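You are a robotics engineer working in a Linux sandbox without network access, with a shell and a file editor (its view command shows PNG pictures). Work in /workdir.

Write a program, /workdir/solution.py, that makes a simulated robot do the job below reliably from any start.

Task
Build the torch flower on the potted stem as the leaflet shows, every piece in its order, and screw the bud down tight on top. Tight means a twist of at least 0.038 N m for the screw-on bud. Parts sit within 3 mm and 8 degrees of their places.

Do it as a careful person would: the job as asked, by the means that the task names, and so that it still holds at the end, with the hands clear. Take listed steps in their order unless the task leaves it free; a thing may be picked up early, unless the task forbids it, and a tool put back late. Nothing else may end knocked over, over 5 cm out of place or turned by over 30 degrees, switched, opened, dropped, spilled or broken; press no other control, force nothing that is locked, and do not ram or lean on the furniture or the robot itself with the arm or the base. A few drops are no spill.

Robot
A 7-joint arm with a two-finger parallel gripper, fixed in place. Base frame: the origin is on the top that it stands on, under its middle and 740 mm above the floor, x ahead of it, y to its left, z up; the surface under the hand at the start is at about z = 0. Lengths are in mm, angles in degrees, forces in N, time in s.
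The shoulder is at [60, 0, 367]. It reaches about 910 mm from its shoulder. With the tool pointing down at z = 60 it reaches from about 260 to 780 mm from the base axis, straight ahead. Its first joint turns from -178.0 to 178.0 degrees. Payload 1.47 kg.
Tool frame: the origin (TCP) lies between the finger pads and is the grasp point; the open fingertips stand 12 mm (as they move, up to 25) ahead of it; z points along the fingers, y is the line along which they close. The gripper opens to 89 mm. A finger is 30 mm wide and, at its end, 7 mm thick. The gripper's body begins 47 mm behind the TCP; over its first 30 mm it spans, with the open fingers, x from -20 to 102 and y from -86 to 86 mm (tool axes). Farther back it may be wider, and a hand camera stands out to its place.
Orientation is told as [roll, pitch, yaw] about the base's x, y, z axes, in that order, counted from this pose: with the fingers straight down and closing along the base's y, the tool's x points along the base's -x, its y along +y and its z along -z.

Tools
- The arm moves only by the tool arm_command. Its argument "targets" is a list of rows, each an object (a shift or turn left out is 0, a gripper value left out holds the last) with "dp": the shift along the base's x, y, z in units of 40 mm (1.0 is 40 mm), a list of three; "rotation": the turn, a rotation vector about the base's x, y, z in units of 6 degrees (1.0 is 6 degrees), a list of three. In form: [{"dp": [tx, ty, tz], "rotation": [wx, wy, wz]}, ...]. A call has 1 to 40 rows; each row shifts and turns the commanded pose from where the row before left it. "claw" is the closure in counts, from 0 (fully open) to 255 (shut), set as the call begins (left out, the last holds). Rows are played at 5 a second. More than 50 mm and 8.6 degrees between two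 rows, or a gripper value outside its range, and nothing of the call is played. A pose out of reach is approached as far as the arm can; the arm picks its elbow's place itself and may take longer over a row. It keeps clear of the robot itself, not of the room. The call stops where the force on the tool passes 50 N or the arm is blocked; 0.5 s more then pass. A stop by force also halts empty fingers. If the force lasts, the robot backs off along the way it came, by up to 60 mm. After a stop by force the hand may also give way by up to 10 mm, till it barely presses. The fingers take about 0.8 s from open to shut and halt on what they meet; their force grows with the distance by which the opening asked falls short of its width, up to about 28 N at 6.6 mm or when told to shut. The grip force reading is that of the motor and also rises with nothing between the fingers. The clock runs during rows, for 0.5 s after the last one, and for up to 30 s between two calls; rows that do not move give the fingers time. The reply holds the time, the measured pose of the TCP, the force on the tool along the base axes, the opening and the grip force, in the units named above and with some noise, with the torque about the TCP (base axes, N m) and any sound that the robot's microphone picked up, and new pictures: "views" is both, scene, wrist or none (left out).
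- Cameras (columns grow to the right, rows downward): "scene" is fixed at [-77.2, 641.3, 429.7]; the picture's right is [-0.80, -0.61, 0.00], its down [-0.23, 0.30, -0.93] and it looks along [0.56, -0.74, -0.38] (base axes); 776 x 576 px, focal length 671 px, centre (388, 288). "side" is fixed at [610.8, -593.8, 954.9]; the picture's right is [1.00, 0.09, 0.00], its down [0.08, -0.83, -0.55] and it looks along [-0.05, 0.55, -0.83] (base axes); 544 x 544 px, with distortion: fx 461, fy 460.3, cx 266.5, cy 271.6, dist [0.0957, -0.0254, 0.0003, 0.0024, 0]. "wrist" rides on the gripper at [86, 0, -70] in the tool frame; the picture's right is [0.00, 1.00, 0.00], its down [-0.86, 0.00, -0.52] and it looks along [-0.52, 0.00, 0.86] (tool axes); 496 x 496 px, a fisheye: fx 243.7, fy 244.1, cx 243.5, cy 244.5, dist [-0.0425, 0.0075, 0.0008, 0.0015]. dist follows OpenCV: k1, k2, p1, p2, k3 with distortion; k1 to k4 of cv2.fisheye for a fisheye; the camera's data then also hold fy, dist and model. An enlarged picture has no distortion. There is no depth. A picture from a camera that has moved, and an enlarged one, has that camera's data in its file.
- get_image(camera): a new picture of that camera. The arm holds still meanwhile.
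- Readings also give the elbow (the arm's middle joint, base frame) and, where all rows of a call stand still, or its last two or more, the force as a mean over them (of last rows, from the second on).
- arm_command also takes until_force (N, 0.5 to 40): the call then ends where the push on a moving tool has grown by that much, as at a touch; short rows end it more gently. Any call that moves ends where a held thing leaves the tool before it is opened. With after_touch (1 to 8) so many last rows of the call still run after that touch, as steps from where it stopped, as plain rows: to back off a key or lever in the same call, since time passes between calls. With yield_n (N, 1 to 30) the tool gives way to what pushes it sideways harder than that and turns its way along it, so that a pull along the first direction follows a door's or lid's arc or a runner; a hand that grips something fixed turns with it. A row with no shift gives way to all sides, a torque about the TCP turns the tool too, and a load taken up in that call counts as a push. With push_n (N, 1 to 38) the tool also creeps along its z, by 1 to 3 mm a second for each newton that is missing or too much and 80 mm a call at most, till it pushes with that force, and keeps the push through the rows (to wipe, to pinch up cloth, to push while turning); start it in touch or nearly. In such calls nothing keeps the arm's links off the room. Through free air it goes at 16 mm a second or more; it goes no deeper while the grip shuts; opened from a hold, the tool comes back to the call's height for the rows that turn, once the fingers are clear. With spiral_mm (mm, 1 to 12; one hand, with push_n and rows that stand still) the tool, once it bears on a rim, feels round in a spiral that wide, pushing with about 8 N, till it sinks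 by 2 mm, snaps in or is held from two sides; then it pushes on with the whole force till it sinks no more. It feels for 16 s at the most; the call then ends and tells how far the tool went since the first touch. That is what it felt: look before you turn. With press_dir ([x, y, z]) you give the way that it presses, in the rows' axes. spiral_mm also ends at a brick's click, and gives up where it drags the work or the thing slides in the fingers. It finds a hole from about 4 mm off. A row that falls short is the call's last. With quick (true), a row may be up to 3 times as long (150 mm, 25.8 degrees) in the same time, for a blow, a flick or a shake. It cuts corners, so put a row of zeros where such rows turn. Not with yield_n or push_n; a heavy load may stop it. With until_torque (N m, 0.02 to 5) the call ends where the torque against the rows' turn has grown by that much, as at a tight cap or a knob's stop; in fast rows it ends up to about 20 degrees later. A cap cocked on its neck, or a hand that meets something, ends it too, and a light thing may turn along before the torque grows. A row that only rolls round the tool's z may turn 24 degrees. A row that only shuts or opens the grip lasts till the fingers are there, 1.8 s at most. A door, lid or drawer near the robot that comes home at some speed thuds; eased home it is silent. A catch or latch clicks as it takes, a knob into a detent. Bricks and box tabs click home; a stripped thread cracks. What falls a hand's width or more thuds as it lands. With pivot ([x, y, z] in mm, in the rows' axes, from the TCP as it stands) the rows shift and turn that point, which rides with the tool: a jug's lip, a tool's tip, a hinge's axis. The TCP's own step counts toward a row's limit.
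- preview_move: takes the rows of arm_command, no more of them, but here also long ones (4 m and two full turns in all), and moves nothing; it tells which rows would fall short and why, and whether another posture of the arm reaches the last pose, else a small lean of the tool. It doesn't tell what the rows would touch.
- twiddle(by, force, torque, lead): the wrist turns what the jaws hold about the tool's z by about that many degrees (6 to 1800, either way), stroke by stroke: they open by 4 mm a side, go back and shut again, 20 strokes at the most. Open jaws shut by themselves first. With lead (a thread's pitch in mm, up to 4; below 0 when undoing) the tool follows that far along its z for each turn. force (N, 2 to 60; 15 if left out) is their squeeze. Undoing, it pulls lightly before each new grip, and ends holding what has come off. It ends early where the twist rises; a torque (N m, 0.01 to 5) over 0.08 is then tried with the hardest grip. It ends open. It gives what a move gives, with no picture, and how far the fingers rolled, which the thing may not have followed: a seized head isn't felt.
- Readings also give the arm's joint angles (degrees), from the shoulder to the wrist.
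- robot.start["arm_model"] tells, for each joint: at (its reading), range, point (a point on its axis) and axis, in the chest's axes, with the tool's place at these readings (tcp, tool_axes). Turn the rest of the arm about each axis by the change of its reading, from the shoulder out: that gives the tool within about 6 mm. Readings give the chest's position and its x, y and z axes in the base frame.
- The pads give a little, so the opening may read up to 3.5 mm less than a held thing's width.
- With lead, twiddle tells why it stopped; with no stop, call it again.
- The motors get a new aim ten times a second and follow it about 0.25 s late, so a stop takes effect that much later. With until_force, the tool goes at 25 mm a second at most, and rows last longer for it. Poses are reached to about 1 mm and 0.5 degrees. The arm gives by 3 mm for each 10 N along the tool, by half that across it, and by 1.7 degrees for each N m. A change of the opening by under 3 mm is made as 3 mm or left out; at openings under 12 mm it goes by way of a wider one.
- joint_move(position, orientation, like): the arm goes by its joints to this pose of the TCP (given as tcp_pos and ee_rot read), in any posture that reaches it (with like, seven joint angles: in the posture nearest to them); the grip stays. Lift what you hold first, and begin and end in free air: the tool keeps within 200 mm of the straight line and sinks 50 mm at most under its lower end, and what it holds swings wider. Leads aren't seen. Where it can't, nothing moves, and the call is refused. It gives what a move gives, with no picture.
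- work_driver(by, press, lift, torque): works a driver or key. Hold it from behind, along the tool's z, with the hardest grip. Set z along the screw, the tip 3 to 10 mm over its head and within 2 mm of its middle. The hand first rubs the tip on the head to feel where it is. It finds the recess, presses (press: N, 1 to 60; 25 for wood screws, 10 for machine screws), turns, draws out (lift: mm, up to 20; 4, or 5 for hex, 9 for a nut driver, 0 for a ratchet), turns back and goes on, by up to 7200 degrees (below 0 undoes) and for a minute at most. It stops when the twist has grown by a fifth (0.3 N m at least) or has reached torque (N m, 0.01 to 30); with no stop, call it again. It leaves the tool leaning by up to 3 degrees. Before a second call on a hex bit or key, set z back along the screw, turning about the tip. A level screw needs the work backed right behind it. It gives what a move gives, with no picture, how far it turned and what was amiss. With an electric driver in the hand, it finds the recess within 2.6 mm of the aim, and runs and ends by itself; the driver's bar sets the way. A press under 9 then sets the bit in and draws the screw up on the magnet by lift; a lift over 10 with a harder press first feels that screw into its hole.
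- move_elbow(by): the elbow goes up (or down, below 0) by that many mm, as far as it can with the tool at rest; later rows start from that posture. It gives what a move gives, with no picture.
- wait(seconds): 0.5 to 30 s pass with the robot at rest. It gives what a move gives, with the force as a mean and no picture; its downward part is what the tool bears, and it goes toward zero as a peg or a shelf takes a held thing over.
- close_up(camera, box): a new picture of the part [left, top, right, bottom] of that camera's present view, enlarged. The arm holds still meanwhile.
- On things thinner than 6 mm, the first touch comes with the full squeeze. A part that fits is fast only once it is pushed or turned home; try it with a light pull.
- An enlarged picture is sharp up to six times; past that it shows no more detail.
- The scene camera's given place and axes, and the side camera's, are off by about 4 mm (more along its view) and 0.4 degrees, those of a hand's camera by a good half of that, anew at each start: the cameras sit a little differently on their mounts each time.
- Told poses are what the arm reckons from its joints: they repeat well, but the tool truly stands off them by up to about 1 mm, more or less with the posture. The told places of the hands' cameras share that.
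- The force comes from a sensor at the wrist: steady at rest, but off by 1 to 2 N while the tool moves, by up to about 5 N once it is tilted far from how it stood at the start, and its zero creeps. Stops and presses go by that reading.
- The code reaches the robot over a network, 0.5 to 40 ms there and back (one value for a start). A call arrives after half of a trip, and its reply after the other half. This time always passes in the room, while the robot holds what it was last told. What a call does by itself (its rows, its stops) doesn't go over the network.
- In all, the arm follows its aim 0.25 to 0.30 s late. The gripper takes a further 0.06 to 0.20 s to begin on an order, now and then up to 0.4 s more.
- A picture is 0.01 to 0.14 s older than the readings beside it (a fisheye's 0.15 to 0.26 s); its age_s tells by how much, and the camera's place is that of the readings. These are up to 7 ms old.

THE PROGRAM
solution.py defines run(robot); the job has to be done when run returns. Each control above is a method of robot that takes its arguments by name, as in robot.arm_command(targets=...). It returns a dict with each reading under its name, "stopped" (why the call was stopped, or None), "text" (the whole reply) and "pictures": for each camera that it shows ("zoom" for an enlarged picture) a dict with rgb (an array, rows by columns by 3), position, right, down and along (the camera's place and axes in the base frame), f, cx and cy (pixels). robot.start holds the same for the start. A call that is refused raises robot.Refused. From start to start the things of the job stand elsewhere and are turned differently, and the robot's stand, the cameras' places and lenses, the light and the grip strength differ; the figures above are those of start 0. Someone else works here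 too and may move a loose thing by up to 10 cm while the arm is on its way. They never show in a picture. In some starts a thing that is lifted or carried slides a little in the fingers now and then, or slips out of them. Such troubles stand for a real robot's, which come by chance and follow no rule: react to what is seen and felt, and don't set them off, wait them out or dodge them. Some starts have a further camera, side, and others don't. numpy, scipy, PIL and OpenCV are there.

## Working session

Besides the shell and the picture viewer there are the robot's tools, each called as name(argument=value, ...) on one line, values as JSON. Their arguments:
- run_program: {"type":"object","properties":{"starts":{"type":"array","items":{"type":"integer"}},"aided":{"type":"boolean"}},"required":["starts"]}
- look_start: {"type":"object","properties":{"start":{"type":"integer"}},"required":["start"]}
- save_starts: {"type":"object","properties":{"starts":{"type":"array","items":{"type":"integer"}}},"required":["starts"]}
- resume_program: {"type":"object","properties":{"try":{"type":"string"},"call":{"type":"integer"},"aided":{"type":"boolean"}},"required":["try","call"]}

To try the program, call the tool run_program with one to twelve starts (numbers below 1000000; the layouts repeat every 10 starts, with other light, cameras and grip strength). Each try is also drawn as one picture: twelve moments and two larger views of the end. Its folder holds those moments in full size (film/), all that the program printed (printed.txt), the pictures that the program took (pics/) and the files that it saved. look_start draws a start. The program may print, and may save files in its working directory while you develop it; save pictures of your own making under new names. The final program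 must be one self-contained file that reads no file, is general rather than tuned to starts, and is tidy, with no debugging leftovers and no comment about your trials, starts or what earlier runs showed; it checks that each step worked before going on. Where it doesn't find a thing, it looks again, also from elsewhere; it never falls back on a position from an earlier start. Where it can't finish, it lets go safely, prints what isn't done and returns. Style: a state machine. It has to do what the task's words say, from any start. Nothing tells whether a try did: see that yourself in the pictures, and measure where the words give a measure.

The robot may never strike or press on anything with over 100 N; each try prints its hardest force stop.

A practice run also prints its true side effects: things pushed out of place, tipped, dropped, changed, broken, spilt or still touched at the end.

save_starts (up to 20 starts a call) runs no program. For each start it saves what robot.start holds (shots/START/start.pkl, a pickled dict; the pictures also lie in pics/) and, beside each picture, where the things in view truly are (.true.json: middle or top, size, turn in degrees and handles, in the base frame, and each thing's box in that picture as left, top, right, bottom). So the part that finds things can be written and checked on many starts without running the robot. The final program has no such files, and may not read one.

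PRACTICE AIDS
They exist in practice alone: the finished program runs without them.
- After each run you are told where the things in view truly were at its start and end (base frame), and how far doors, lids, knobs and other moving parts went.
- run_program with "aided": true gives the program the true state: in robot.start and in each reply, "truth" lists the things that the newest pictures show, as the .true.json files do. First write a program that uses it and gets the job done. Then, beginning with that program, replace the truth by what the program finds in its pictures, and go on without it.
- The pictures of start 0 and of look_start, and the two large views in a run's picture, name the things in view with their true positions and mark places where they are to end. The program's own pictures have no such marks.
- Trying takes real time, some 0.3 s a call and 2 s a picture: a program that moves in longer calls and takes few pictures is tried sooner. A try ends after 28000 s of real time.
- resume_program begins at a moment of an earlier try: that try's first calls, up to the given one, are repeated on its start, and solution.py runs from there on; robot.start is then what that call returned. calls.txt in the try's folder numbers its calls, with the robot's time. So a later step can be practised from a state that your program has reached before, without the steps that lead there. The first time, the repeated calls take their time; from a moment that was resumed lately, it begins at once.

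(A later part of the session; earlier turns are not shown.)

```bash
cd /workdir; ls; ls src dev runs; wc -l src/*; cat src/a_geometry.py src/b_shapes.py
```

```text
dev
pics
runs
shots
solution.py
src
start0
v
dev:
base.py
core0.py
e1.py
e2.py
e3.py
e4.py
e5.py
e6.py
e7.py
fit.pkl
fit.py
lib.py
mk.sh
scene20.pkl
scene21.pkl
shapes0.py
sheet.py
t0.py
t1.py
t10.py
t2.py
t3.py
t4.py
t5.py
t6.py
t7.py
t8.py
t9.py

runs:
002_start2
003_start2
004_start9
005_start9
006_start9
007_start1
008_start2
008_start6
009_start20
009_start21
009_start22
009_start23
009_start24
009_start25
009_start26
009_start27
009_start28
009_start29

src:
a_geometry.py
b_shapes.py
c_hand.py
d_vision.py
  106 src/a_geometry.py
  184 src/b_shapes.py
  132 src/c_hand.py
  495 src/d_vision.py
  917 total
import math

import cv2
import numpy as np
from scipy import ndimage
from scipy.interpolate import CubicSpline
from scipy.spatial.transform import Rotation

# ---------------------------------------------------------------------------------------------
# Geometry.  A pose is a 4 x 4 matrix; most helpers also take stacks of them.
# ---------------------------------------------------------------------------------------------

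EX, EY, UP = np.eye(3)
FINGERS_DOWN = np.diag([-1.0, 1.0, -1.0])


def norm(v):
    return np.linalg.norm(v, axis=-1)


def unit(v):
    v = np.asarray(v, float)
    return v / (norm(v)[..., None] + 1e-12)


def rotation(vector):
    """Rotation matrices for rotation vectors in radians."""
    vector = np.asarray(vector, float)
    return Rotation.from_rotvec(vector.reshape(-1, 3)).as_matrix().reshape(vector.shape + (3,))


def rotation_vector(matrix):
    return Rotation.from_matrix(matrix.reshape(-1, 3, 3)).as_rotvec().reshape(matrix.shape[:-1])


def pose(position=(0, 0, 0), axes=np.eye(3)):
    position, axes = np.asarray(position, float), np.asarray(axes, float)
    out = np.zeros(np.broadcast_shapes(position.shape[:-1], axes.shape[:-2]) + (4, 4))
    out[..., :3, :3], out[..., :3, 3], out[..., 3, 3] = axes, position, 1.0
    return out


def turn(axis, degrees):
    return pose(axes=rotation(np.radians(degrees)[..., None] * np.asarray(axis, float)))


def inverse(p):
    axes = np.swapaxes(p[..., :3, :3], -1, -2)
    return pose(-(axes @ p[..., :3, 3:])[..., 0], axes)


def carry(p, points):
    """Points (n x 3) moved by a pose, or by each of a stack of poses."""
    return points @ np.swapaxes(p[..., :3, :3], -1, -2) + p[..., None, :3, 3]


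def shifted(p, by):
    return pose(by) @ p


def raised(p, by):
    return shifted(p, np.asarray(by, float)[..., None] * UP)


def placed(p, position):
    return pose(position, p[..., :3, :3])


def angle_between(p, q):
    trace = np.sum(p[..., :3, :3] * q[..., :3, :3], axis=(-1, -2))
    return np.degrees(np.arccos(np.clip((trace - 1) / 2, -1, 1)))


def distance(p, q):
    return norm(p[..., :3, 3] - q[..., :3, 3])


def tilt(p):
    """Angle between a pose's z and the vertical."""
    return np.degrees(np.arccos(np.clip(p[..., 2, 2], -1, 1)))


def heading(p):
    """Turn of a nearly upright pose about the vertical."""
    return np.degrees(np.arctan2(p[..., 1, 0] - p[..., 0, 1], p[..., 0, 0] + p[..., 1, 1]))


def wrap(degrees, period=360.0):
    return (degrees + period / 2) % period - period / 2


def between(p, q, shares):
    """Poses on the straight way from p to q."""
    shares = np.asarray(shares, float)[..., None]
    spin = rotation(shares * rotation_vector(q[:3, :3] @ p[:3, :3].T))
    return pose(p[:3, 3] + shares * (q[:3, 3] - p[:3, 3]), spin @ p[:3, :3])


def squared_up(columns):
    u, _, vt = np.linalg.svd(np.array(columns, float).T)
    return u @ vt


def lattice(*axes):
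    return np.stack(np.meshgrid(*axes, indexing="ij"), -1).reshape(-1, len(axes)).astype(float)


# ---------------------------------------------------------------------------------------------
# The kit.  A part's frame has its origin under the hub, z along the bore, x through a petal.
# ---------------------------------------------------------------------------------------------

BORE = 3.6
SOIL, STEM_TOP, POT_RADIUS = 42.0, 237.0, 46.0
BOARD_TOP, BOARD_SIZES = 18.0, ((244, 280), (270, 300))


class Mesh:
    """A surface made of tubes: grids of points whose rings are closed."""

    def __init__(self, tubes):
        quads, edges, neighbours = [], [], []
        vertex_count = quad_count = 0
        for tube in tubes:
            rings, around = tube.shape[:2]
            v = np.arange(rings * around).reshape(rings, around) + vertex_count
            q = np.arange((rings - 1) * around).reshape(rings - 1, around) + quad_count
            w = np.roll(v, -1, 1)
            quads.append(np.dstack([v[:-1], w[:-1], w[1:], v[1:]]).reshape(-1, 4))
            for edge, beside in (((w[:-1], w[1:]), 1), ((v[1:], w[1:]), 0)):
                edges.append(np.dstack(edge).reshape(-1, 2))
                neighbours.append(np.dstack([q, np.roll(q, -1, beside)]).reshape(-1, 2))
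            vertex_count += v.size
            quad_count += q.size
        self.vertices = np.concatenate([tube.reshape(-1, 3) for tube in tubes])
        self.quads, self.edges, self.neighbours = map(np.concatenate, (quads, edges, neighbours))

    def surface(self, spacing):
        """Points that cover the surface evenly."""
        found = []
        for a, b, c, d in self.vertices[self.quads]:
            s, t = (np.linspace(0, 1, int(max(norm(e), norm(f)) * 1.5 / spacing) + 2)
                    for e, f in ((b - a, c - d), (d - a, c - b)))
            s, t = s[:, None, None], t[:, None]
            found.append(((a + s * (b - a)) * (1 - t) + (d + s * (c - d)) * t).reshape(-1, 3))
        found = np.concatenate(found)
        return found[np.unique(np.round(found / spacing), axis=0, return_index=True)[1]]


def spline(knots, count):
    return CubicSpline(np.linspace(0, 1, len(knots)), knots)(np.linspace(0, 1, count))


def revolved(profile, sides=24):
    radius, z = np.array(profile, float).T[..., None]
    angle = np.linspace(0, 2 * np.pi, sides, endpoint=False)
    return np.dstack([radius * np.cos(angle), radius * np.sin(angle), z + 0 * angle])


def hub(radius, height, sides=24):
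    return revolved([(BORE, 0), (radius, 0), (radius, height), (BORE, height), (BORE, 0)], sides)


def petals(count, radii, heights, half_widths, bend, curl):
    """A ring of thin petals; bend wraps them round the axis and curl lifts their edges."""
    r, z, w = spline(np.c_[radii, heights, half_widths + [0]], 11).T[..., None]
    y = w * np.array([-1, -0.5, 0, 0.5, 1, 0.5, 0, -0.5])
    lift = curl * y * y / 100 + np.minimum(w, 1) * 0.15 * np.array([0, 1, 1, 1, 0, -1, -1, -1])
    arc = bend * y / r
    slope = unit(np.gradient(np.c_[r, z], axis=0))
    petal = np.dstack([r - y * np.sin(arc / 2) * np.sinc(arc / 2 / np.pi) - lift * slope[:, 1:],
                       y * np.sinc(arc / np.pi), z + lift * slope[:, :1]])
    return [petal @ turn(UP, 360 * k / count)[:3, :3].T for k in range(count)]


def ribbons(knots, count):
    """A band that stands on edge along a curve, and its mirror image."""
    line = spline(knots, count)
    side = unit(np.gradient(line, axis=0))[:, ::-1] * [0.15, -0.15]
    band = np.stack([np.c_[line + s * side, np.full(count, z)]
                     for s, z in ((1, 2.2), (1, 9.8), (-1, 9.8), (-1, 2.2))], 1)
    ends = band.mean(1, keepdims=True).repeat(4, 1)
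    band = np.concatenate([ends[:1], band, ends[-1:]])
    return [band, band * [-1, 1, 1]]


class Kind:
    """One sort of part.

    colour, tint: its colour family and its usual log chroma.
    rise:         what it adds to the height of the stack.
    folds:        how often it repeats in a turn (0: it is round).
    grips:        where the pads may bear, as (half width, lowest z, highest z, directions).
    two_way:      it is the same after half a turn about its y.
    """

    def __init__(self, name, tubes, colour, tint=None, rise=0, folds=0, grips=(), two_way=False):
        self.name, self.colour, self.tint, self.rise = name, colour, tint, rise
        self.folds, self.grips, self.two_way = folds, grips, two_way
        self.mesh = Mesh(tubes)
        self.radius = norm(self.mesh.vertices[:, :2]).max()
        self.height = self.mesh.vertices[:, 2].max()
        self.middle = self.height / 2 * UP
        self.extent = norm(self.mesh.vertices - self.middle).max()
        self.cell = self.extent / 14
        self.points = self.mesh.surface(min(2.0, 0.7 * self.cell))


ALL_ROUND = np.arange(0, 360, 15)
ACROSS, ALONG = np.array([0, 180]), np.array([90, 270])

MOSS = Kind("moss disc", [hub(27, 9, 40)], "green", (-0.21, -1.45), 9, 0,
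            [(27, 0, 9, ALL_ROUND)], two_way=True)
BOW = Kind("ribbon bow",
           [hub(7, 12), *ribbons([(3.1, -5.2), (11.4, -13.1), (15.9, -24.9)], 6),
            *ribbons([(6.5, 2.4), (14.9, 9.9), (22, 11.9), (30.4, 8), (32.9, 2), (31, -4.6),
                      (24.8, -6), (15.3, -3.6), (6, -1.1)], 17)],
           "yellow", (0.28, -1.8), 12, 1, [(7, 0, 12, ACROSS), (33, 2.2, 9.8, ALONG)],
           two_way=True)
LEAVES = Kind("leaf pair",
              [hub(8, 14), *petals(2, [6.9, 20.3, 32.9, 46.1, 59.3, 72.3],
                                   [3.5, 7.9, 12, 15.7, 15.5, 12.8],
                                   [1.9, 12.2, 14.8, 13.8, 9.2], 0, -0.2)],
              "green", (-0.51, -2.3), 14, 2, [(8, 0, 14, ALL_ROUND)])
SLEEVE = Kind("stem sleeve", [hub(6.85, 16)], "green", (-0.63, -1.9), 16, 0,
              [(6.85, 0, 16, ALL_ROUND)], two_way=True)
CALYX = Kind("calyx",
             [hub(8, 12), *petals(5, [7, 10.3, 14.2, 17.7, 20.6, 24.4],
                                  [1.7, 3.7, 5.8, 7.5, 7.8, 7.4],
                                  [1.1, 4.5, 5.9, 5.5, 3.9], 0.3, 0.8)],
             "green", (-0.64, -2.2), 12, 5, [(8, 0, 12, ALL_ROUND)])
LARGE_WHORL = Kind("large whorl",
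                   [hub(8, 15), *petals(7, [7, 19, 29, 40.3, 50.7, 60.2],
                                        [2, 4, 6.2, 6.3, 4.9, 1.6],
                                        [3, 9.5, 12.5, 13.2, 10], 0.3, 1.2)],
                   "pink", (2.45, 2.1), 15, 7, [(8, 0, 15, ALL_ROUND)])
MEDIUM_WHORL = Kind("medium whorl",
                    [hub(8, 15), *petals(7, [7, 16, 25.4, 34.8, 43.5, 52.2],
                                         [2, 4.9, 7.2, 9.8, 12.1, 11.2],
                                         [3, 8, 11.5, 12.2, 9.6], 0.2, 0.6)],
                    "pink", (2.87, 2.4), 15, 7, [(8, 0, 15, ALL_ROUND)])
SMALL_WHORL = Kind("small whorl",
                   [hub(8, 15), *petals(6, [7, 15.8, 24.5, 32.2, 37.8, 43.2],
                                        [2.1, 3.4, 7.6, 13.3, 19.1, 22.1],
                                        [3.1, 8.3, 11.5, 12.1, 9.5], 0.4, 1.6)],
                   "pink", (2.52, 1.14), 15, 6, [(8, 0, 15, ALL_ROUND)])
WIDE_CUP = Kind("wide petal cup",
                [hub(8, 15), *petals(6, [7, 16.2, 22.8, 25.5, 27, 29.5],
                                     [2.3, 5.5, 12.3, 18.3, 25.6, 33.1],
                                     [4, 11, 14, 14.1, 10.4], 0.8, 0.1)],
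                "pink", (1.73, 0.78), 15, 6, [(26, 17, 30, np.arange(0, 360, 60))])
MEDIUM_CUP = Kind("medium petal cup",
                  [hub(8, 15), *petals(6, [7, 13.9, 19.2, 21.7, 22.9, 25.3],
                                       [2.3, 5.2, 11.8, 18.5, 26.1, 34.1],
                                       [4, 9.3, 12.8, 12.2, 8.8], 0.9, -0.2)],
                  "pink", (0.65, 0.12), 15, 6, [(22, 17, 30, np.arange(0, 360, 60))])
NARROW_CUP = Kind("narrow petal cup",
                  [hub(8, 15), *petals(5, [7, 12.8, 16.5, 18.1, 18.9, 20.8],
                                       [2.1, 5.3, 12.2, 18.9, 26.1, 34.1],
                                       [5, 10.1, 12.5, 12.3, 8.7], 1, -0.3)],
                  "beige", (0.17, -0.24), 15, 5, [(19, 17, 30, np.arange(0, 360, 18))])
BUD = Kind("screw-on bud",
           [revolved([(0, 8), (3, 8), (3, 0), (7.5, 0), *zip(
               spline([7.5, 12.3, 12.9, 13, 11.3, 6.8, 0], 13), np.linspace(11.7, 56.8, 13))])],
           "pink", (1.0, 0.33), 0, 0, [(12.5, 20, 38, ALL_ROUND)])

POT = Kind("pot", [revolved([(0, 0), (36.6, 0), (41.9, 31.9), (POT_RADIUS, 31.9), (POT_RADIUS, 41),
                             (44.1, SOIL), (0, SOIL)], 40)], "clay")
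STEM = Kind("stem", [revolved([(0, SOIL), *[(3, z) for z in np.linspace(SOIL, STEM_TOP - 2.1, 12)],
                               (1.8, STEM_TOP), (0, STEM_TOP)])], "stem")

# The leaflet: the pieces from the soil up, each with its turn about the stem from the bow's.
LEAFLET = [(MOSS, 0), (BOW, 0), (LEAVES, 0), (SLEEVE, 0), (LEAVES, 90), (SLEEVE, 0), (CALYX, 0),
           (LARGE_WHORL, 28.6), (MEDIUM_WHORL, 3), (SMALL_WHORL, 55.5), (WIDE_CUP, 23.5),
           (MEDIUM_CUP, 47), (NARROW_CUP, 26), (BUD, 0)]


class Thing:
    """A part and where it is."""

    def __init__(self, kind, where):
        self.kind, self.pose = kind, where

    @property
    def middle(self):
        return carry(self.pose, self.kind.middle[None])[0]

    @property
    def points(self):
        return carry(self.pose, self.kind.points)
```

```bash
cd /workdir; cat src/c_hand.py src/d_vision.py
```

```text
# ---------------------------------------------------------------------------------------------
# The hand and the arm.
# ---------------------------------------------------------------------------------------------

WIDEST = 88.9
CAMERA = pose((85.65, 0, -70.2), np.array([[0, 1, 0], [-0.85564, 0, -0.51757],
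                                           [-0.51757, 0, 0.85564]]).T)
BODY_BOXES = np.array([
    [(-21, -52, -75), (29, 52, -47)], [(-30, -52, -110), (34, 52, -75)],
    [(-38, -52, -150), (38, 52, -110)], [(-57, -18, -121), (-30, 18, -79)],
    [(-42, -58, -175), (42, 58, -150)], [(-44, -44, -200), (44, 44, -175)],
    [(74, -20, -97), (97, 20, -70)], [(86, -20, -90), (103, 20, -64)],
    [(95, -20, -95), (109, 20, -72)], [(34, -12, -125), (58, 12, -103)],
    [(58, -12, -112), (80, 12, -90)]], float)


def tip_reach(opening):
    """How far the fingertips stand ahead of the TCP."""
    return math.sqrt(55 ** 2 - (opening / 2 - 9) ** 2) - 29.9


def finger_boxes(opening, closing_to=None):
    """The room that the fingers take, on their way to a smaller opening if one is given."""
    closing_to = opening if closing_to is None else closing_to
    inner, outer, tip = closing_to / 2, opening / 2, max(tip_reach(opening), tip_reach(closing_to))
    one = np.array([[(-15, inner, tip - 45), (15, outer + 7, tip)],
                    [(-10, inner, tip - 45), (10, outer + 13, tip - 10)],
                    [(-18, inner + 2, tip - 58), (18, outer + 28, tip - 38)],
                    [(-18, inner + 2, tip - 85), (18, outer + 44, tip - 55)]])
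    return np.concatenate([one, np.sort(one * [1, -1, 1], axis=1)])


def hand_boxes(opening, closing_to=None):
    return np.concatenate([finger_boxes(opening, closing_to), BODY_BOXES])


def box_skin(boxes, spacings):
    """Points on the faces of boxes."""
    found = []
    for (low, high), spacing in zip(boxes, spacings):
        points = lattice(*(np.linspace(a, b, int((b - a) / spacing) + 2) for a, b in zip(low, high)))
        found.append(points[(np.isclose(points, low) | np.isclose(points, high)).any(1)])
    return np.concatenate(found)


def hand_skin(opening, closing_to=None):
    return box_skin(hand_boxes(opening, closing_to), [6, 9, 14, 18] * 2 + [20] * len(BODY_BOXES))


def box_gap(points, boxes):
    """Distance of points from the nearest box, negative inside."""
    gap = np.inf
    for low, high in boxes:
        beyond = np.maximum(low - points, points - high)
        gap = np.minimum(gap, norm(np.maximum(beyond, 0)) + np.minimum(beyond.max(-1), 0))
    return gap


def tool_axes(back, lean):
    """The tool with its camera away from the heading 'back', leaning the body towards it."""
    return turn(UP, back) @ turn(EY, lean) @ pose(axes=FINGERS_DOWN)


class Arm:
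    """Kinematics for stacks of joint vectors (radians)."""

    def __init__(self, start):
        model, chest = start["arm_model"], np.array(start["chest position"])
        self.zero, self.limits = np.radians(model["at"]), np.radians(model["range"])
        self.points, self.axes = np.array(model["point"]) + chest, unit(model["axis"])
        self.tool = pose(np.array(model["tcp"]) + chest, squared_up(model["tool_axes"]))
        self.shoulder = self.points[1]

    def forward(self, joints):
        """The tool's pose, and a point on each joint's axis with that axis."""
        spins = rotation((joints - self.zero)[..., None] * self.axes)
        links = pose(self.points - (spins @ self.points[..., None])[..., 0], spins)
        chain, points, axes = np.eye(4), [], []
        for i in range(7):
            chain = chain @ links[..., i, :, :]
            points.append(chain[..., :3, :3] @ self.points[i] + chain[..., :3, 3])
            axes.append(chain[..., :3, :3] @ self.axes[i])
        return chain @ self.tool, np.stack(points, -2), np.stack(axes, -2)

    def solve(self, targets, joints, rounds=40):
        """Joints near the given ones, elbow up, for each target; and which of them reach it."""
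        joints = np.array(np.broadcast_to(joints, targets.shape[:-2] + (7,)))
        for n in range(rounds + 1):
            tool, points, axes = self.forward(joints)
            error = np.concatenate([(targets[..., :3, 3] - tool[..., :3, 3]) / 300, rotation_vector(
                targets[..., :3, :3] @ np.swapaxes(tool[..., :3, :3], -1, -2))], -1)
            if n == rounds:
                return joints, norm(error) < 0.003
            levers = np.cross(axes, tool[..., None, :3, 3] - points) / 300
            columns = np.concatenate([levers, axes], -1)
            rows = np.swapaxes(columns, -1, -2)
            drift = -joints * [0, 0, 0.3, 0, 0, 0, 0] * (n < rounds - 8)
            left = error[..., None] - rows @ drift[..., None]
            step = drift + (columns @ np.linalg.solve(rows @ columns + 1e-3 * np.eye(6), left))[..., 0]
            step /= np.maximum(1, 2 * np.abs(step).max(-1, keepdims=True))
            joints = np.clip(joints + step, self.limits[:, 0] + 0.05, self.limits[:, 1] - 0.05)

    def postures(self, targets):
        """The plainest posture for each target, and its strain (infinite: out of reach)."""
        wrist = targets[..., :3, 3] - 247 * targets[..., :3, 2] - self.shoulder
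        swing = np.arctan2(wrist[..., 1], wrist[..., 0])
        roll = np.radians(wrap(np.degrees(swing) - heading(targets @ pose(axes=FINGERS_DOWN)) - 180))
        seeds = np.tile([0, 0.2, 0, 1.9, 0, 1.0, 0], (4,) + swing.shape + (1,))
        seeds[..., 0], seeds[..., 6] = swing, np.clip(roll, -2.6, 2.6)
        seeds[1, ..., 5] = -0.5
        seeds[2:, ..., 4] = np.reshape([1.2, -1.2], (2,) + (1,) * swing.ndim)
        joints, reached = self.solve(np.broadcast_to(targets, (4,) + targets.shape), seeds)
        strain = np.where(reached, self.strain(joints), np.inf)
        best = strain.argmin(0)
        return np.take_along_axis(joints, best[None, ..., None], 0)[0], strain.min(0)

    def strain(self, joints):
        """Grows near the joints' stops, with a swung elbow and with a stretched or folded arm."""
        spare = np.minimum(joints - self.limits[:, 0], self.limits[:, 1] - joints)
        return (np.sum(np.maximum(0, 1 - spare / 0.35), -1) * 2 + 2 * np.abs(joints[..., 2])
                + 0.3 * np.abs(joints[..., 4]) + 4 * np.maximum(0, 0.6 - joints[..., 3])
                + 4 * np.maximum(0, joints[..., 3] - 2.7))

    def links(self, joints):
        """Centres of the balls that hold the forearm and the wrist."""
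        tool, points, _ = self.forward(joints)
        elbow, wrist, last = points[..., 3, :], points[..., 5, :], tool[..., :3, 3]
        balls = [elbow + share * (wrist - elbow) for share in np.linspace(0, 1, 7)]
        balls += [last - depth * tool[..., :3, 2] for depth in (205, 245)]
        return np.stack(balls + [(wrist + balls[-1]) / 2, (wrist + balls[-2]) / 2], -2)


# ---------------------------------------------------------------------------------------------
# Seeing.  Parts are found by colour, then their meshes are drawn onto the pictures' edges.
# ---------------------------------------------------------------------------------------------

WOOD = np.array([0.18, -0.35])
PART_COLOURS = ("green", "yellow", "pink", "beige")


def above(value, level, softness):
    return np.clip((value - level) / softness + 0.5, 0, 1)


def colour_map(a, b, colour):
    """How well the log chroma a (red to green) and b (blue to green) suit a colour family."""
    off_wood = b + 1.95 * a
    if colour == "green":
        return above(-a, -0.02, 0.15) * above(-off_wood, 0.5, 0.3) * above(-b, 0.1, 0.2)
    if colour == "yellow":
        return above(a, 0.02, 0.1) * above(-off_wood, 0.42, 0.3)
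    if colour == "pink":
        return above(off_wood, 0.65, 0.3) * above(b, -0.25, 0.2)
    if colour == "beige":
        return (above(off_wood, 0.05, 0.06) * above(-off_wood, -0.5, 0.2) * above(a, 0.085, 0.04)
                * above(a + b, -0.115, 0.08) * above(-a, -0.33, 0.08))
    if colour == "clay":
        return above(a, 0.45, 0.2) * above(-b, 0.25, 0.2) * above(off_wood, 0.3, 0.2)
    if colour == "stem":
        return np.maximum(colour_map(a, b, "green"), above(b, -0.2, 0.15) * above(-a, -0.2, 0.1))
    if colour == "blue":
        return above(b - a, 0.15, 0.1) * above(b, 0, 0.1)
    return above(a, 0.07, 0.04) * above(-b, 0.21, 0.06) * above(-abs(off_wood), -0.35, 0.1)


def sample(image, pixels):
    pixels = pixels.astype(np.float32)
    return cv2.remap(image, pixels[..., 0], pixels[..., 1], cv2.INTER_LINEAR)


def disc(radius):
    return cv2.getStructuringElement(cv2.MORPH_ELLIPSE, (2 * int(radius) + 1,) * 2)


class Lens:
    """What is learnt about the hand camera: its true seat and its colour cast."""

    def __init__(self):
        self.seat, self.cast = np.eye(4), np.zeros(2)


class View:
    """A picture of the hand camera, with the tool's pose and opening when it was taken."""

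    def __init__(self, picture, tool, opening, lens):
        self.rgb, self.tool, self.opening, self.lens = picture["rgb"], tool, opening, lens
        self.size = np.array(self.rgb.shape[1::-1])
        self.focal = np.array([picture["f"], picture.get("fy", picture["f"])])
        self.centre = np.array([picture["cx"], picture["cy"]]) - 0.5
        fisheye = picture.get("model") == "fisheye"
        self.fisheye = np.r_[picture["dist"][::-1], 1] if fisheye else None
        self.smooth = cv2.GaussianBlur(self.rgb.astype(np.float32), (0, 0), 0.8)
        self.maps = {}

    @property
    def pose(self):
        return self.tool @ CAMERA @ self.lens.seat

    @property
    def eye(self):
        return self.pose[:3, 3]

    def project(self, points):
        where = self.pose
        p = (points - where[:3, 3]) @ where[:3, :3]
        if self.fisheye is None:
            return p[..., :2] / np.maximum(p[..., 2:], 1) * self.focal + self.centre
        off_axis = norm(p[..., :2]) + 1e-9
        angle = np.arctan2(off_axis, p[..., 2])
        scale = angle * np.polyval(self.fisheye, angle ** 2) / off_axis
        return p[..., :2] * scale[..., None] * self.focal + self.centre

    def rays(self, pixels):
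        p = (pixels - self.centre) / self.focal
        depth = np.ones(p.shape[:-1])
        if self.fisheye is not None:
            angle = off_axis = norm(p) + 1e-9
            for _ in range(6):
                angle = off_axis / np.polyval(self.fisheye, angle ** 2)
            depth = off_axis / np.tan(angle)
        return unit(np.concatenate([p, depth[..., None]], -1)) @ self.pose[:3, :3].T

    def on_level(self, pixels, z):
        rays = self.rays(pixels)
        return self.eye + rays * (z - self.eye[2]) / np.minimum(rays[..., 2:], -0.05)

    def pixel_size(self, point):
        across = unit(np.cross(point - self.eye, self.pose[:3, 0]))
        return 1 / (norm(self.project(point + across) - self.project(point)) + 1e-9)

    def chroma(self):
        log = np.log(self.smooth + 4)
        return log[..., ::2] - log[..., 1:2] - self.lens.cast.astype(np.float32)

    def colour(self, colour):
        if colour not in self.maps:
            chroma = self.chroma()
            lit = above(self.smooth.max(-1), 30 if colour == "beige" else 7, 6)
            self.maps[colour] = colour_map(chroma[..., 0], chroma[..., 1], colour) * lit
        return self.maps[colour]

    def behind_hand(self, points):
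        return behind_hand(carry(inverse(self.tool), points), self.opening,
                           (CAMERA @ self.lens.seat)[:3, 3])

    def unhidden(self):
        """The pixels that show the room and not the hand."""
        if "room" not in self.maps:
            rays = self.rays(lattice(*(np.arange(2, n, 4) for n in self.size)))
            shown = ~self.behind_hand(self.eye + 300 * rays) & (rays @ self.pose[:3, 2] > 0.5)
            shown = cv2.erode(shown.reshape(self.size[0] // 4, -1).T.astype(np.uint8), disc(1))
            self.maps["room"] = cv2.resize(shown, tuple(self.size)).astype(np.float32)
        return self.maps["room"]

    def shows(self, point):
        return sample(self.unhidden(), self.project(point)[None, None])[0, 0] > 0.5

    def silhouette(self, mesh, where):
        """The mesh's pixels, the places of its vertices and which of its quads face one way."""
        pixels = self.project(carry(where, mesh.vertices))
        corners = pixels[mesh.quads]
        one, other = corners[:, 2] - corners[:, 0], corners[:, 3] - corners[:, 1]
        facing = one[:, 0] * other[:, 1] > one[:, 1] * other[:, 0]
        mask = np.zeros(self.size[::-1], np.uint8)
        near = (corners.max(1) > 0).all(1) & (corners.min(1) < self.size).all(1)
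        for quad in np.round(np.clip(corners[facing & near], -2000, 2000) * 16).astype(np.int32):
            cv2.fillConvexPoly(mask, quad, 1, cv2.LINE_8, 4)
        return mask, pixels, facing

    def covered_by(self, things):
        mask = np.zeros(self.size[::-1], np.uint8)
        for thing in things:
            key = (thing.kind.name, thing.pose.tobytes())
            if key not in self.maps:
                self.maps[key] = self.silhouette(thing.kind.mesh, thing.pose)[0]
            mask |= self.maps[key]
        return cv2.dilate(mask, disc(3))


def behind_hand(points, opening, eye=CAMERA[:3, 3]):
    """Which points, given in the tool's frame, the hand hides from its camera."""
    way = points - eye + 1e-9
    hidden = np.zeros(points.shape[:-1], bool)
    for low, high in np.concatenate([finger_boxes(opening), BODY_BOXES[:2]]):
        a, b = (low - 0.7 - eye) / way, (high + 0.7 - eye) / way
        enter, leave = np.minimum(a, b).max(-1), np.maximum(a, b).min(-1)
        hidden |= (enter < leave) & (enter > 0) & (enter < 1)
    return hidden


def outline(view, mesh, where, blocked):
    """Visible points of a mesh's outline, with their pixels and outward normals."""
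    mask, pixels, facing = view.silhouette(mesh, where)
    turning = np.flatnonzero(facing[mesh.neighbours[:, 0]] != facing[mesh.neighbours[:, 1]])
    runs = np.diff(pixels[mesh.edges[turning]], axis=1)[:, 0]
    lengths = np.minimum(norm(runs), 2000) + 1e-9
    ends = np.cumsum(lengths)
    marks = np.arange(1, lengths.sum(), np.clip(math.sqrt(mask.sum()) / 25, 2, 6))
    i = np.searchsorted(ends, marks)
    back = ((ends[i] - marks) / lengths[i])[:, None]
    first, second = mesh.vertices[mesh.edges[turning[i]].T]
    points = carry(where, first * back + second * (1 - back))
    at, normals = view.project(points), unit(runs[i][:, ::-1] * [1, -1])
    inward = pixels[mesh.quads[mesh.neighbours[turning[i]]]].mean((1, 2)) - at
    normals *= -np.sign(np.sum(normals * inward, -1, keepdims=True))
    x, y = np.clip(np.round(at + 2.2 * normals), 0, view.size - 1).astype(int).T
    seen = ((at > 4) & (at < view.size - 5)).all(1) & (mask[y, x] == 0) & (blocked[y, x] == 0)
    seen &= ~view.behind_hand(points)
    return points[seen], at[seen], normals[seen]


def edge_planes(view, kind, where, reach, blocked):
    """Looks for the picture's edge within reach (mm) of each point of the outline.
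< truncated lines 315-345 >
...   step = np.zeros(len(known))
    for _ in range(4):
        miss = (gaps - columns @ step) / np.maximum(0.35 * reach, noise)
        weight = rows[:, 7] / (3 * noise ** 2 * (1 + miss ** 2))
        doubt = np.linalg.inv(columns.T @ (columns * weight[:, None]) + np.diag(spread ** -2.0))
        step = doubt @ (columns.T @ (weight * gaps) - known / spread ** 2)
    return step, doubt


def nudged(where, step, about):
    return pose(about + step[3:]) @ pose(axes=rotation(step[:3])) @ pose(-about) @ where


class Fit(Thing):
    """A part's pose, drawn onto the edges of pictures from a guess.

    spread: how far the guess may be off, as turns (degrees) and shifts (mm) along x, y and z.
    match:  the share of the visible outline that lies on an edge of the part's colour.
    """

    def __init__(self, kind, guess, views, reach, spread=(15, 15, 15, 10, 10, 10), others=()):
        super().__init__(kind, guess)
        spread = np.r_[np.radians(spread[:3]), spread[3:]]
        blocked = [view.covered_by(others) for view in views]
        start, self.match, self.length = self.middle, 0.0, 0.0
        for reach in np.geomspace(reach, 0.6, 4 + int(reach)):
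            rows = np.concatenate([edge_planes(view, kind, self.pose, reach, mask)
                                   for view, mask in zip(views, blocked)] + [np.zeros((0, 9))])
            if len(rows) < 12:
                self.match = 0.0
                return
            middle = self.middle
            columns = np.c_[np.cross(rows[:, :3] - middle, rows[:, 3:6]), rows[:, 3:6]]
            known = np.r_[rotation_vector(self.pose[:3, :3] @ guess[:3, :3].T), middle - start]
            step, self.doubt = robust_step(columns, rows, reach, known, spread)
            self.pose = nudged(self.pose, step, middle)
            close = np.abs(rows[:, 6] - columns @ step) < 0.4 + 0.7 * rows[:, 8]
            self.match = np.mean(close * np.minimum(rows[:, 7] / 0.15, 1))


def calibrate(lens, pot, sightings):
    """Finds the camera's true seat, and the pot, from pictures of the stem and the pot."""
    total = np.zeros(8)
    spread = np.r_[[math.radians(0.3)] * 3, [2.5] * 3, 10, 10]
    for reach in (7, 5, 4, 3, 2, 1, 0.6, 0.5):
        rows, columns = [], []
        for kind, view in sightings:
            found = edge_planes(view, kind, pot, reach, view.covered_by(()))
            ways, axes = found[:, 3:6], view.pose[:3, :3]
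            rows.append(found)
            columns.append(np.c_[-np.cross(found[:, :3] - view.eye, ways) @ axes,
                                 -ways @ axes, ways[:, :2]])
        rows, columns = np.concatenate(rows), np.concatenate(columns)
        step = robust_step(columns, rows, reach, total, spread)[0]
        total += step
        lens.seat, pot = pose(total[3:6], rotation(total[:3])), shifted(pot, (*step[6:], 0))
    return pot, np.mean(np.abs(rows[:, 6] - columns @ step) < 0.3 + rows[:, 8])


def blobs(view, colour, others=()):
    """Patches of a colour on the wood: (middle, radius, area, log chroma of their pixels)."""
    room = view.unhidden() * (1 - view.covered_by(others))
    colour_share = view.colour(colour) * room
    if colour == "beige":
        colour_share = cv2.blur(colour_share, (7, 7))
    mask = (colour_share > 0.5).astype(np.uint8)
    count, labels, stats, _ = cv2.connectedComponentsWithStats(cv2.dilate(mask, disc(2)))
    chroma, found = view.chroma(), []
    for label in range(1, count):
        x, y, width, height, area = stats[label]
        if area < 30:
            continue
        window = np.s_[max(y - 8, 0):y + height + 8, max(x - 8, 0):x + width + 8]
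        own = (labels[window] == label).astype(np.uint8)
        ring = (cv2.dilate(own, disc(6)) - cv2.dilate(own, disc(2))) * room[window]
        if np.sum(ring * view.colour("wood")[window]) <= 0.4 * ring.sum():
            continue
        rows, columns = np.nonzero(own & mask[window])
        points = view.on_level(np.c_[columns + window[1].start, rows + window[0].start], 22)
        middle = (points.min(0) + points.max(0)) / 2
        area = len(points) * view.pixel_size(middle) ** 2
        if 40 < area < 30000 and (colour != "beige" or area > 300):
            found.append((middle, norm(points - middle).max(), area, chroma[window][rows, columns]))
    return found


def orientations(kind):
    """Turns that cover every way in which a part may lie."""
    count = np.arange(300)
    lean, towards = np.degrees(np.arccos(1 - count / 149.6)), count * 137.508
    keep = lean < (95 if kind.two_way else 181)
    tips = turn(np.c_[np.cos(np.radians(towards)), np.sin(np.radians(towards)), 0 * lean], lean)
    spins = turn(UP, np.arange(0, 360 / kind.folds - 1, 12 if kind.folds < 3 else 15)
                 if kind.folds else np.zeros(1))
    return (tips[keep, None] @ spins).reshape(-1, 4, 4) @ pose(-kind.middle)


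def guesses(kind, views, middle, radius, others):
    """The poses around a place whose silhouettes best cover the part's colour in all views."""
    side, cell = 32, kind.cell
    across = np.arange(-radius, radius, max(cell, 2.0))
    places = lattice(middle[0] + across, middle[1] + across, np.arange(5, 48, max(cell, 2.0)))
    half = int((1.42 * radius + 30) / cell) + side // 2 + 2
    frames, votes = [], 0
    for view in views:
        away = unit(middle - view.eye)
        frame = pose(view.eye, squared_up([view.pose[:3, 0] - away * (away @ view.pose[:3, 0]),
                                           np.cross(away, view.pose[:3, 0]), away]))
        depth = norm(middle - view.eye)
        steps = (np.arange(4 * half) + 0.5 - 2 * half) * cell / 2
        pixels = view.project(carry(frame, lattice(steps, steps, [depth]))).reshape(4 * half, -1, 2)
        valid = view.unhidden() * (1 - view.covered_by(others))
        evidence = cv2.resize(sample((2 * view.colour(kind.colour) - 1) * valid, pixels),
                              (2 * half, 2 * half), interpolation=cv2.INTER_AREA)
        local = carry(inverse(frame), places)
        spots = np.round(local[:, :2] / local[:, 2:] * depth / cell).astype(int) + half
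        spots = np.clip(spots, side // 2, 2 * half - side // 2 - 1)
        votes = votes + cv2.dilate(evidence, disc(2))[spots[:, 0], spots[:, 1]]
        frames.append((frame, depth, evidence, spots))
    likely = np.flatnonzero(votes > max(0.75 * np.max(votes), 0.9))
    if not len(likely):
        return []
    turns = orientations(kind)
    likely = likely[::1 + len(likely) * len(turns) // 12_000_000]
    points = kind.points[::1 + len(kind.points) // 900]
    scores = 0
    for frame, depth, evidence, spots in frames:
        local = carry(inverse(frame) @ pose(middle) @ turns, points).astype(np.float32)
        cells = np.clip(local[..., :2] / local[..., 2:] * (depth / cell) + side / 2, 0, side - 1)
        shapes = np.zeros((len(turns), side, side), np.float32)
        shapes[(np.arange(len(turns))[:, None], *cells.astype(int).transpose(2, 0, 1))] = 1
        shapes = shapes.reshape(-1, side)
        grown = cv2.dilate(shapes, np.ones((3, 3)))
        shapes = (shapes + cv2.erode(grown, np.ones((3, 3)))) / 2
        corners, which = np.unique(spots[likely] - side // 2, axis=0, return_inverse=True)
        windows = np.lib.stride_tricks.sliding_window_view(evidence, (side, side))
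        windows = windows[corners[:, 0], corners[:, 1]].reshape(len(corners), -1)
        score = shapes.reshape(len(turns), -1) @ (windows + 0.25 * np.abs(windows)).T
        score -= 0.6 * (grown - shapes).reshape(len(turns), -1) @ np.maximum(windows, 0).T
        scores = scores + score[:, which.ravel()]
    lowest = carry(turns, points)[..., 2].min(1)[:, None] + places[likely, 2]
    scores[(lowest < -5 - cell) | (lowest > BOARD_TOP + 10 + cell)] = -np.inf
    poses = pose(places[likely[scores.argmax(1)]]) @ turns
    scores, chosen = scores.max(1), []
    for i in np.argsort(-scores)[:300]:
        if len(chosen) < 5 and scores[i] > max(0, 0.7 * scores.max()):
            if all(misfit(kind, poses[i], other)[1] > 22 for other in chosen):
                chosen.append(poses[i])
    return chosen


def twins(kind):
    """The moves that leave a part looking the same, but for the turns of a round one."""
    moves = turn(UP, np.arange(max(kind.folds, 1)) * 360 / max(kind.folds, 1))
    flip = pose(kind.middle) @ turn(EY, 180) @ pose(-kind.middle)
    return np.concatenate([moves, moves @ flip]) if kind.two_way else moves


def misfit(kind, p, q):
    """How far (mm, degrees) two poses of a part are from looking the same."""
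    moves = inverse(p) @ q @ twins(kind)
    angles = angle_between(moves, np.eye(4)) if kind.folds else tilt(moves)
    return norm(carry(moves[0], kind.middle[None])[0] - kind.middle), angles.min()


def find_part(kind, views, others, around=None):
    """The best fit of a part among the coloured patches that other things don't explain."""
    patches = [(norm(patch[0] - view.eye), view, *patch) for view in views
               for patch in blobs(view, kind.colour, others)]
    tried, best = [], None
    for _, view, middle, radius, area, chroma in sorted(patches, key=lambda patch: patch[0]):
        own_area = area * np.mean(norm(chroma - kind.tint) < 0.25 + 0.15 * norm(kind.tint))
        if own_area < 0.1 * kind.extent ** 2 or not 0.4 * kind.extent < radius < 220:
            continue
        if around is not None and norm(middle[:2] - around[:2]) > 160 + radius:
            continue
        if any(norm(middle - place) < 0.5 * size + 12 for place, size in tried):
            continue
        showing = sorted((v for v in views if v.shows(middle)), key=lambda v: v.pixel_size(middle))
        spaced = []
        for candidate in [view] + showing:
            if all(norm(candidate.eye - taken.eye) > 25 for taken in spaced):
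                spaced.append(candidate)
        if len(spaced) < 2:
            continue
        tried.append((middle, radius))
        roam = max(radius - 0.6 * kind.extent, 0) + 22
        for guess in guesses(kind, spaced[:3], middle, roam, others):
            fit = Fit(kind, guess, spaced[:4], 1.5 + 0.8 * kind.cell, others=others)
            resting = -5 < fit.points[:, 2].min() < BOARD_TOP + 14
            if resting and fit.match > (best.match if best else 0.55):
                best = fit
            if best and best.match > 0.9:
                return best
    return best


class Ground:
    """Pictures laid out on level planes, for the things that are found from above."""

    CELL, START, COUNT = 4.0, -1000.0, 520

    def __init__(self, views):
        self.views = views
        self.steps = self.START + self.CELL * np.arange(self.COUNT)

    def layers(self, z, picture_of):
        """For each view, one of its maps laid on the level z, and how well it sees each cell."""
        points = lattice(self.steps, self.steps, [z]).reshape(self.COUNT, self.COUNT, 3)
        for view in self.views:
            pixels = view.project(points)
            seen = sample(view.unhidden(), pixels) * (view.eye[2] / norm(points - view.eye)) ** 3
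            yield sample(picture_of(view), pixels), seen.astype(np.float32)

    def mean(self, z, picture_of):
        total = weight = 0
        for layer, seen in self.layers(z, picture_of):
            total, weight = total + layer * seen, weight + seen
        return total / (weight + 0.02)

    def place(self, scores):
        return self.steps[list(np.unravel_index(scores.argmax(), scores.shape))]

    def pot(self):
        """Where the ring of the pot's rim is."""
        radii = np.hypot(*np.mgrid[-18:19, -18:19]) * self.CELL
        rim, round_it = np.abs(radii - 43) < 3.5, radii > 60
        kernel = rim / rim.sum() - round_it / round_it.sum()
        scores = cv2.filter2D(self.mean(SOIL, lambda view: view.colour("clay")), -1, kernel)
        return pose((*self.place(scores), 0)) if scores.max() > 0.08 else None

    def boards(self):
        """The boards, as (pose, half sizes): rectangles of wood that is lighter than around it."""
        def shade(view):
            wood = cv2.erode(view.colour("wood"), disc(1))
            return np.dstack([np.log(view.smooth[..., 1] + 4), wood])

        slopes, weight = 0, 0.05
        for layer, seen in self.layers(BOARD_TOP, shade):
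            seen = cv2.erode(seen * layer[..., 1], disc(1))
            slope = np.dstack(np.gradient(layer[..., 0]))
            slope *= (0.15 / np.maximum(norm(slope), 0.15) * seen)[..., None]
            slopes, weight = slopes + slope, weight + seen
        slopes = (slopes / weight[..., None]).astype(np.float32)
        found = []
        for _ in BOARD_SIZES:
            options = [self.rectangle(slopes, yaw) for yaw in np.arange(0, 90, 3.0)]
            yaw = max(options, key=lambda option: option[0])[3]
            options = [self.rectangle(slopes, yaw + more) for more in np.arange(-2, 2.1, 0.5)]
            score, where, halves, _ = max(options, key=lambda option: option[0])
            if score > 0.02:
                found.append((where, halves))
                local = carry(inverse(where), lattice(self.steps, self.steps, [0]))[:, :2]
                slopes[(np.abs(local) < halves + 10).all(1).reshape(slopes.shape[:2])] = 0
        return found

    def rectangle(self, slopes, yaw):
        frame, size = turn(UP, yaw), (self.COUNT, self.COUNT)
        cells = (carry(frame, lattice(self.steps, self.steps, [0]))[:, 1::-1] - self.START) / self.CELL
        turned = sample(slopes, cells.reshape(size + (2,))) @ frame[:2, :2].astype(np.float32)
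        options = []
        for sides in (*BOARD_SIZES, *(sides[::-1] for sides in BOARD_SIZES)):
            nx, ny = (round(side / self.CELL) for side in sides)
            along_y, along_x = cv2.blur(turned[..., 0], (ny, 1)), cv2.blur(turned[..., 1], (1, nx))
            edges = [np.roll(along_y, nx // 2, 0), -np.roll(along_y, nx // 2 - nx, 0),
                     np.roll(along_x, ny // 2, 1), -np.roll(along_x, ny // 2 - ny, 1)]
            scores = (sum(np.sqrt(np.maximum(edge, 0)) for edge in edges) / 4) ** 2
            middle = self.place(scores) + np.array([nx % 2, ny % 2]) * self.CELL / 2
            options.append((scores.max(), frame @ pose((*middle, 0)), np.array(sides) / 2, yaw))
        return max(options, key=lambda option: option[0])

    def furniture(self):
        """Heights of what is neither wood nor a part: cloths are low, the rest counts as wall."""
        def seen_as(*colours):
            best = 0
            for layer, seen in self.layers(0, lambda view: sum(map(view.colour, colours))):
                best = np.maximum(best, cv2.blur(layer, (3, 3)) * (seen > 0.08))
            return (best > 0.6).astype(np.uint8)

        taken = cv2.morphologyEx(1 - seen_as("wood"), cv2.MORPH_OPEN, disc(9))
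        cloth = cv2.morphologyEx(seen_as("yellow", "blue"), cv2.MORPH_OPEN, disc(5))
        return np.where(cv2.dilate(cloth, disc(4)), 85.0 * cv2.dilate(taken, disc(4)), 1000.0 * taken)
```

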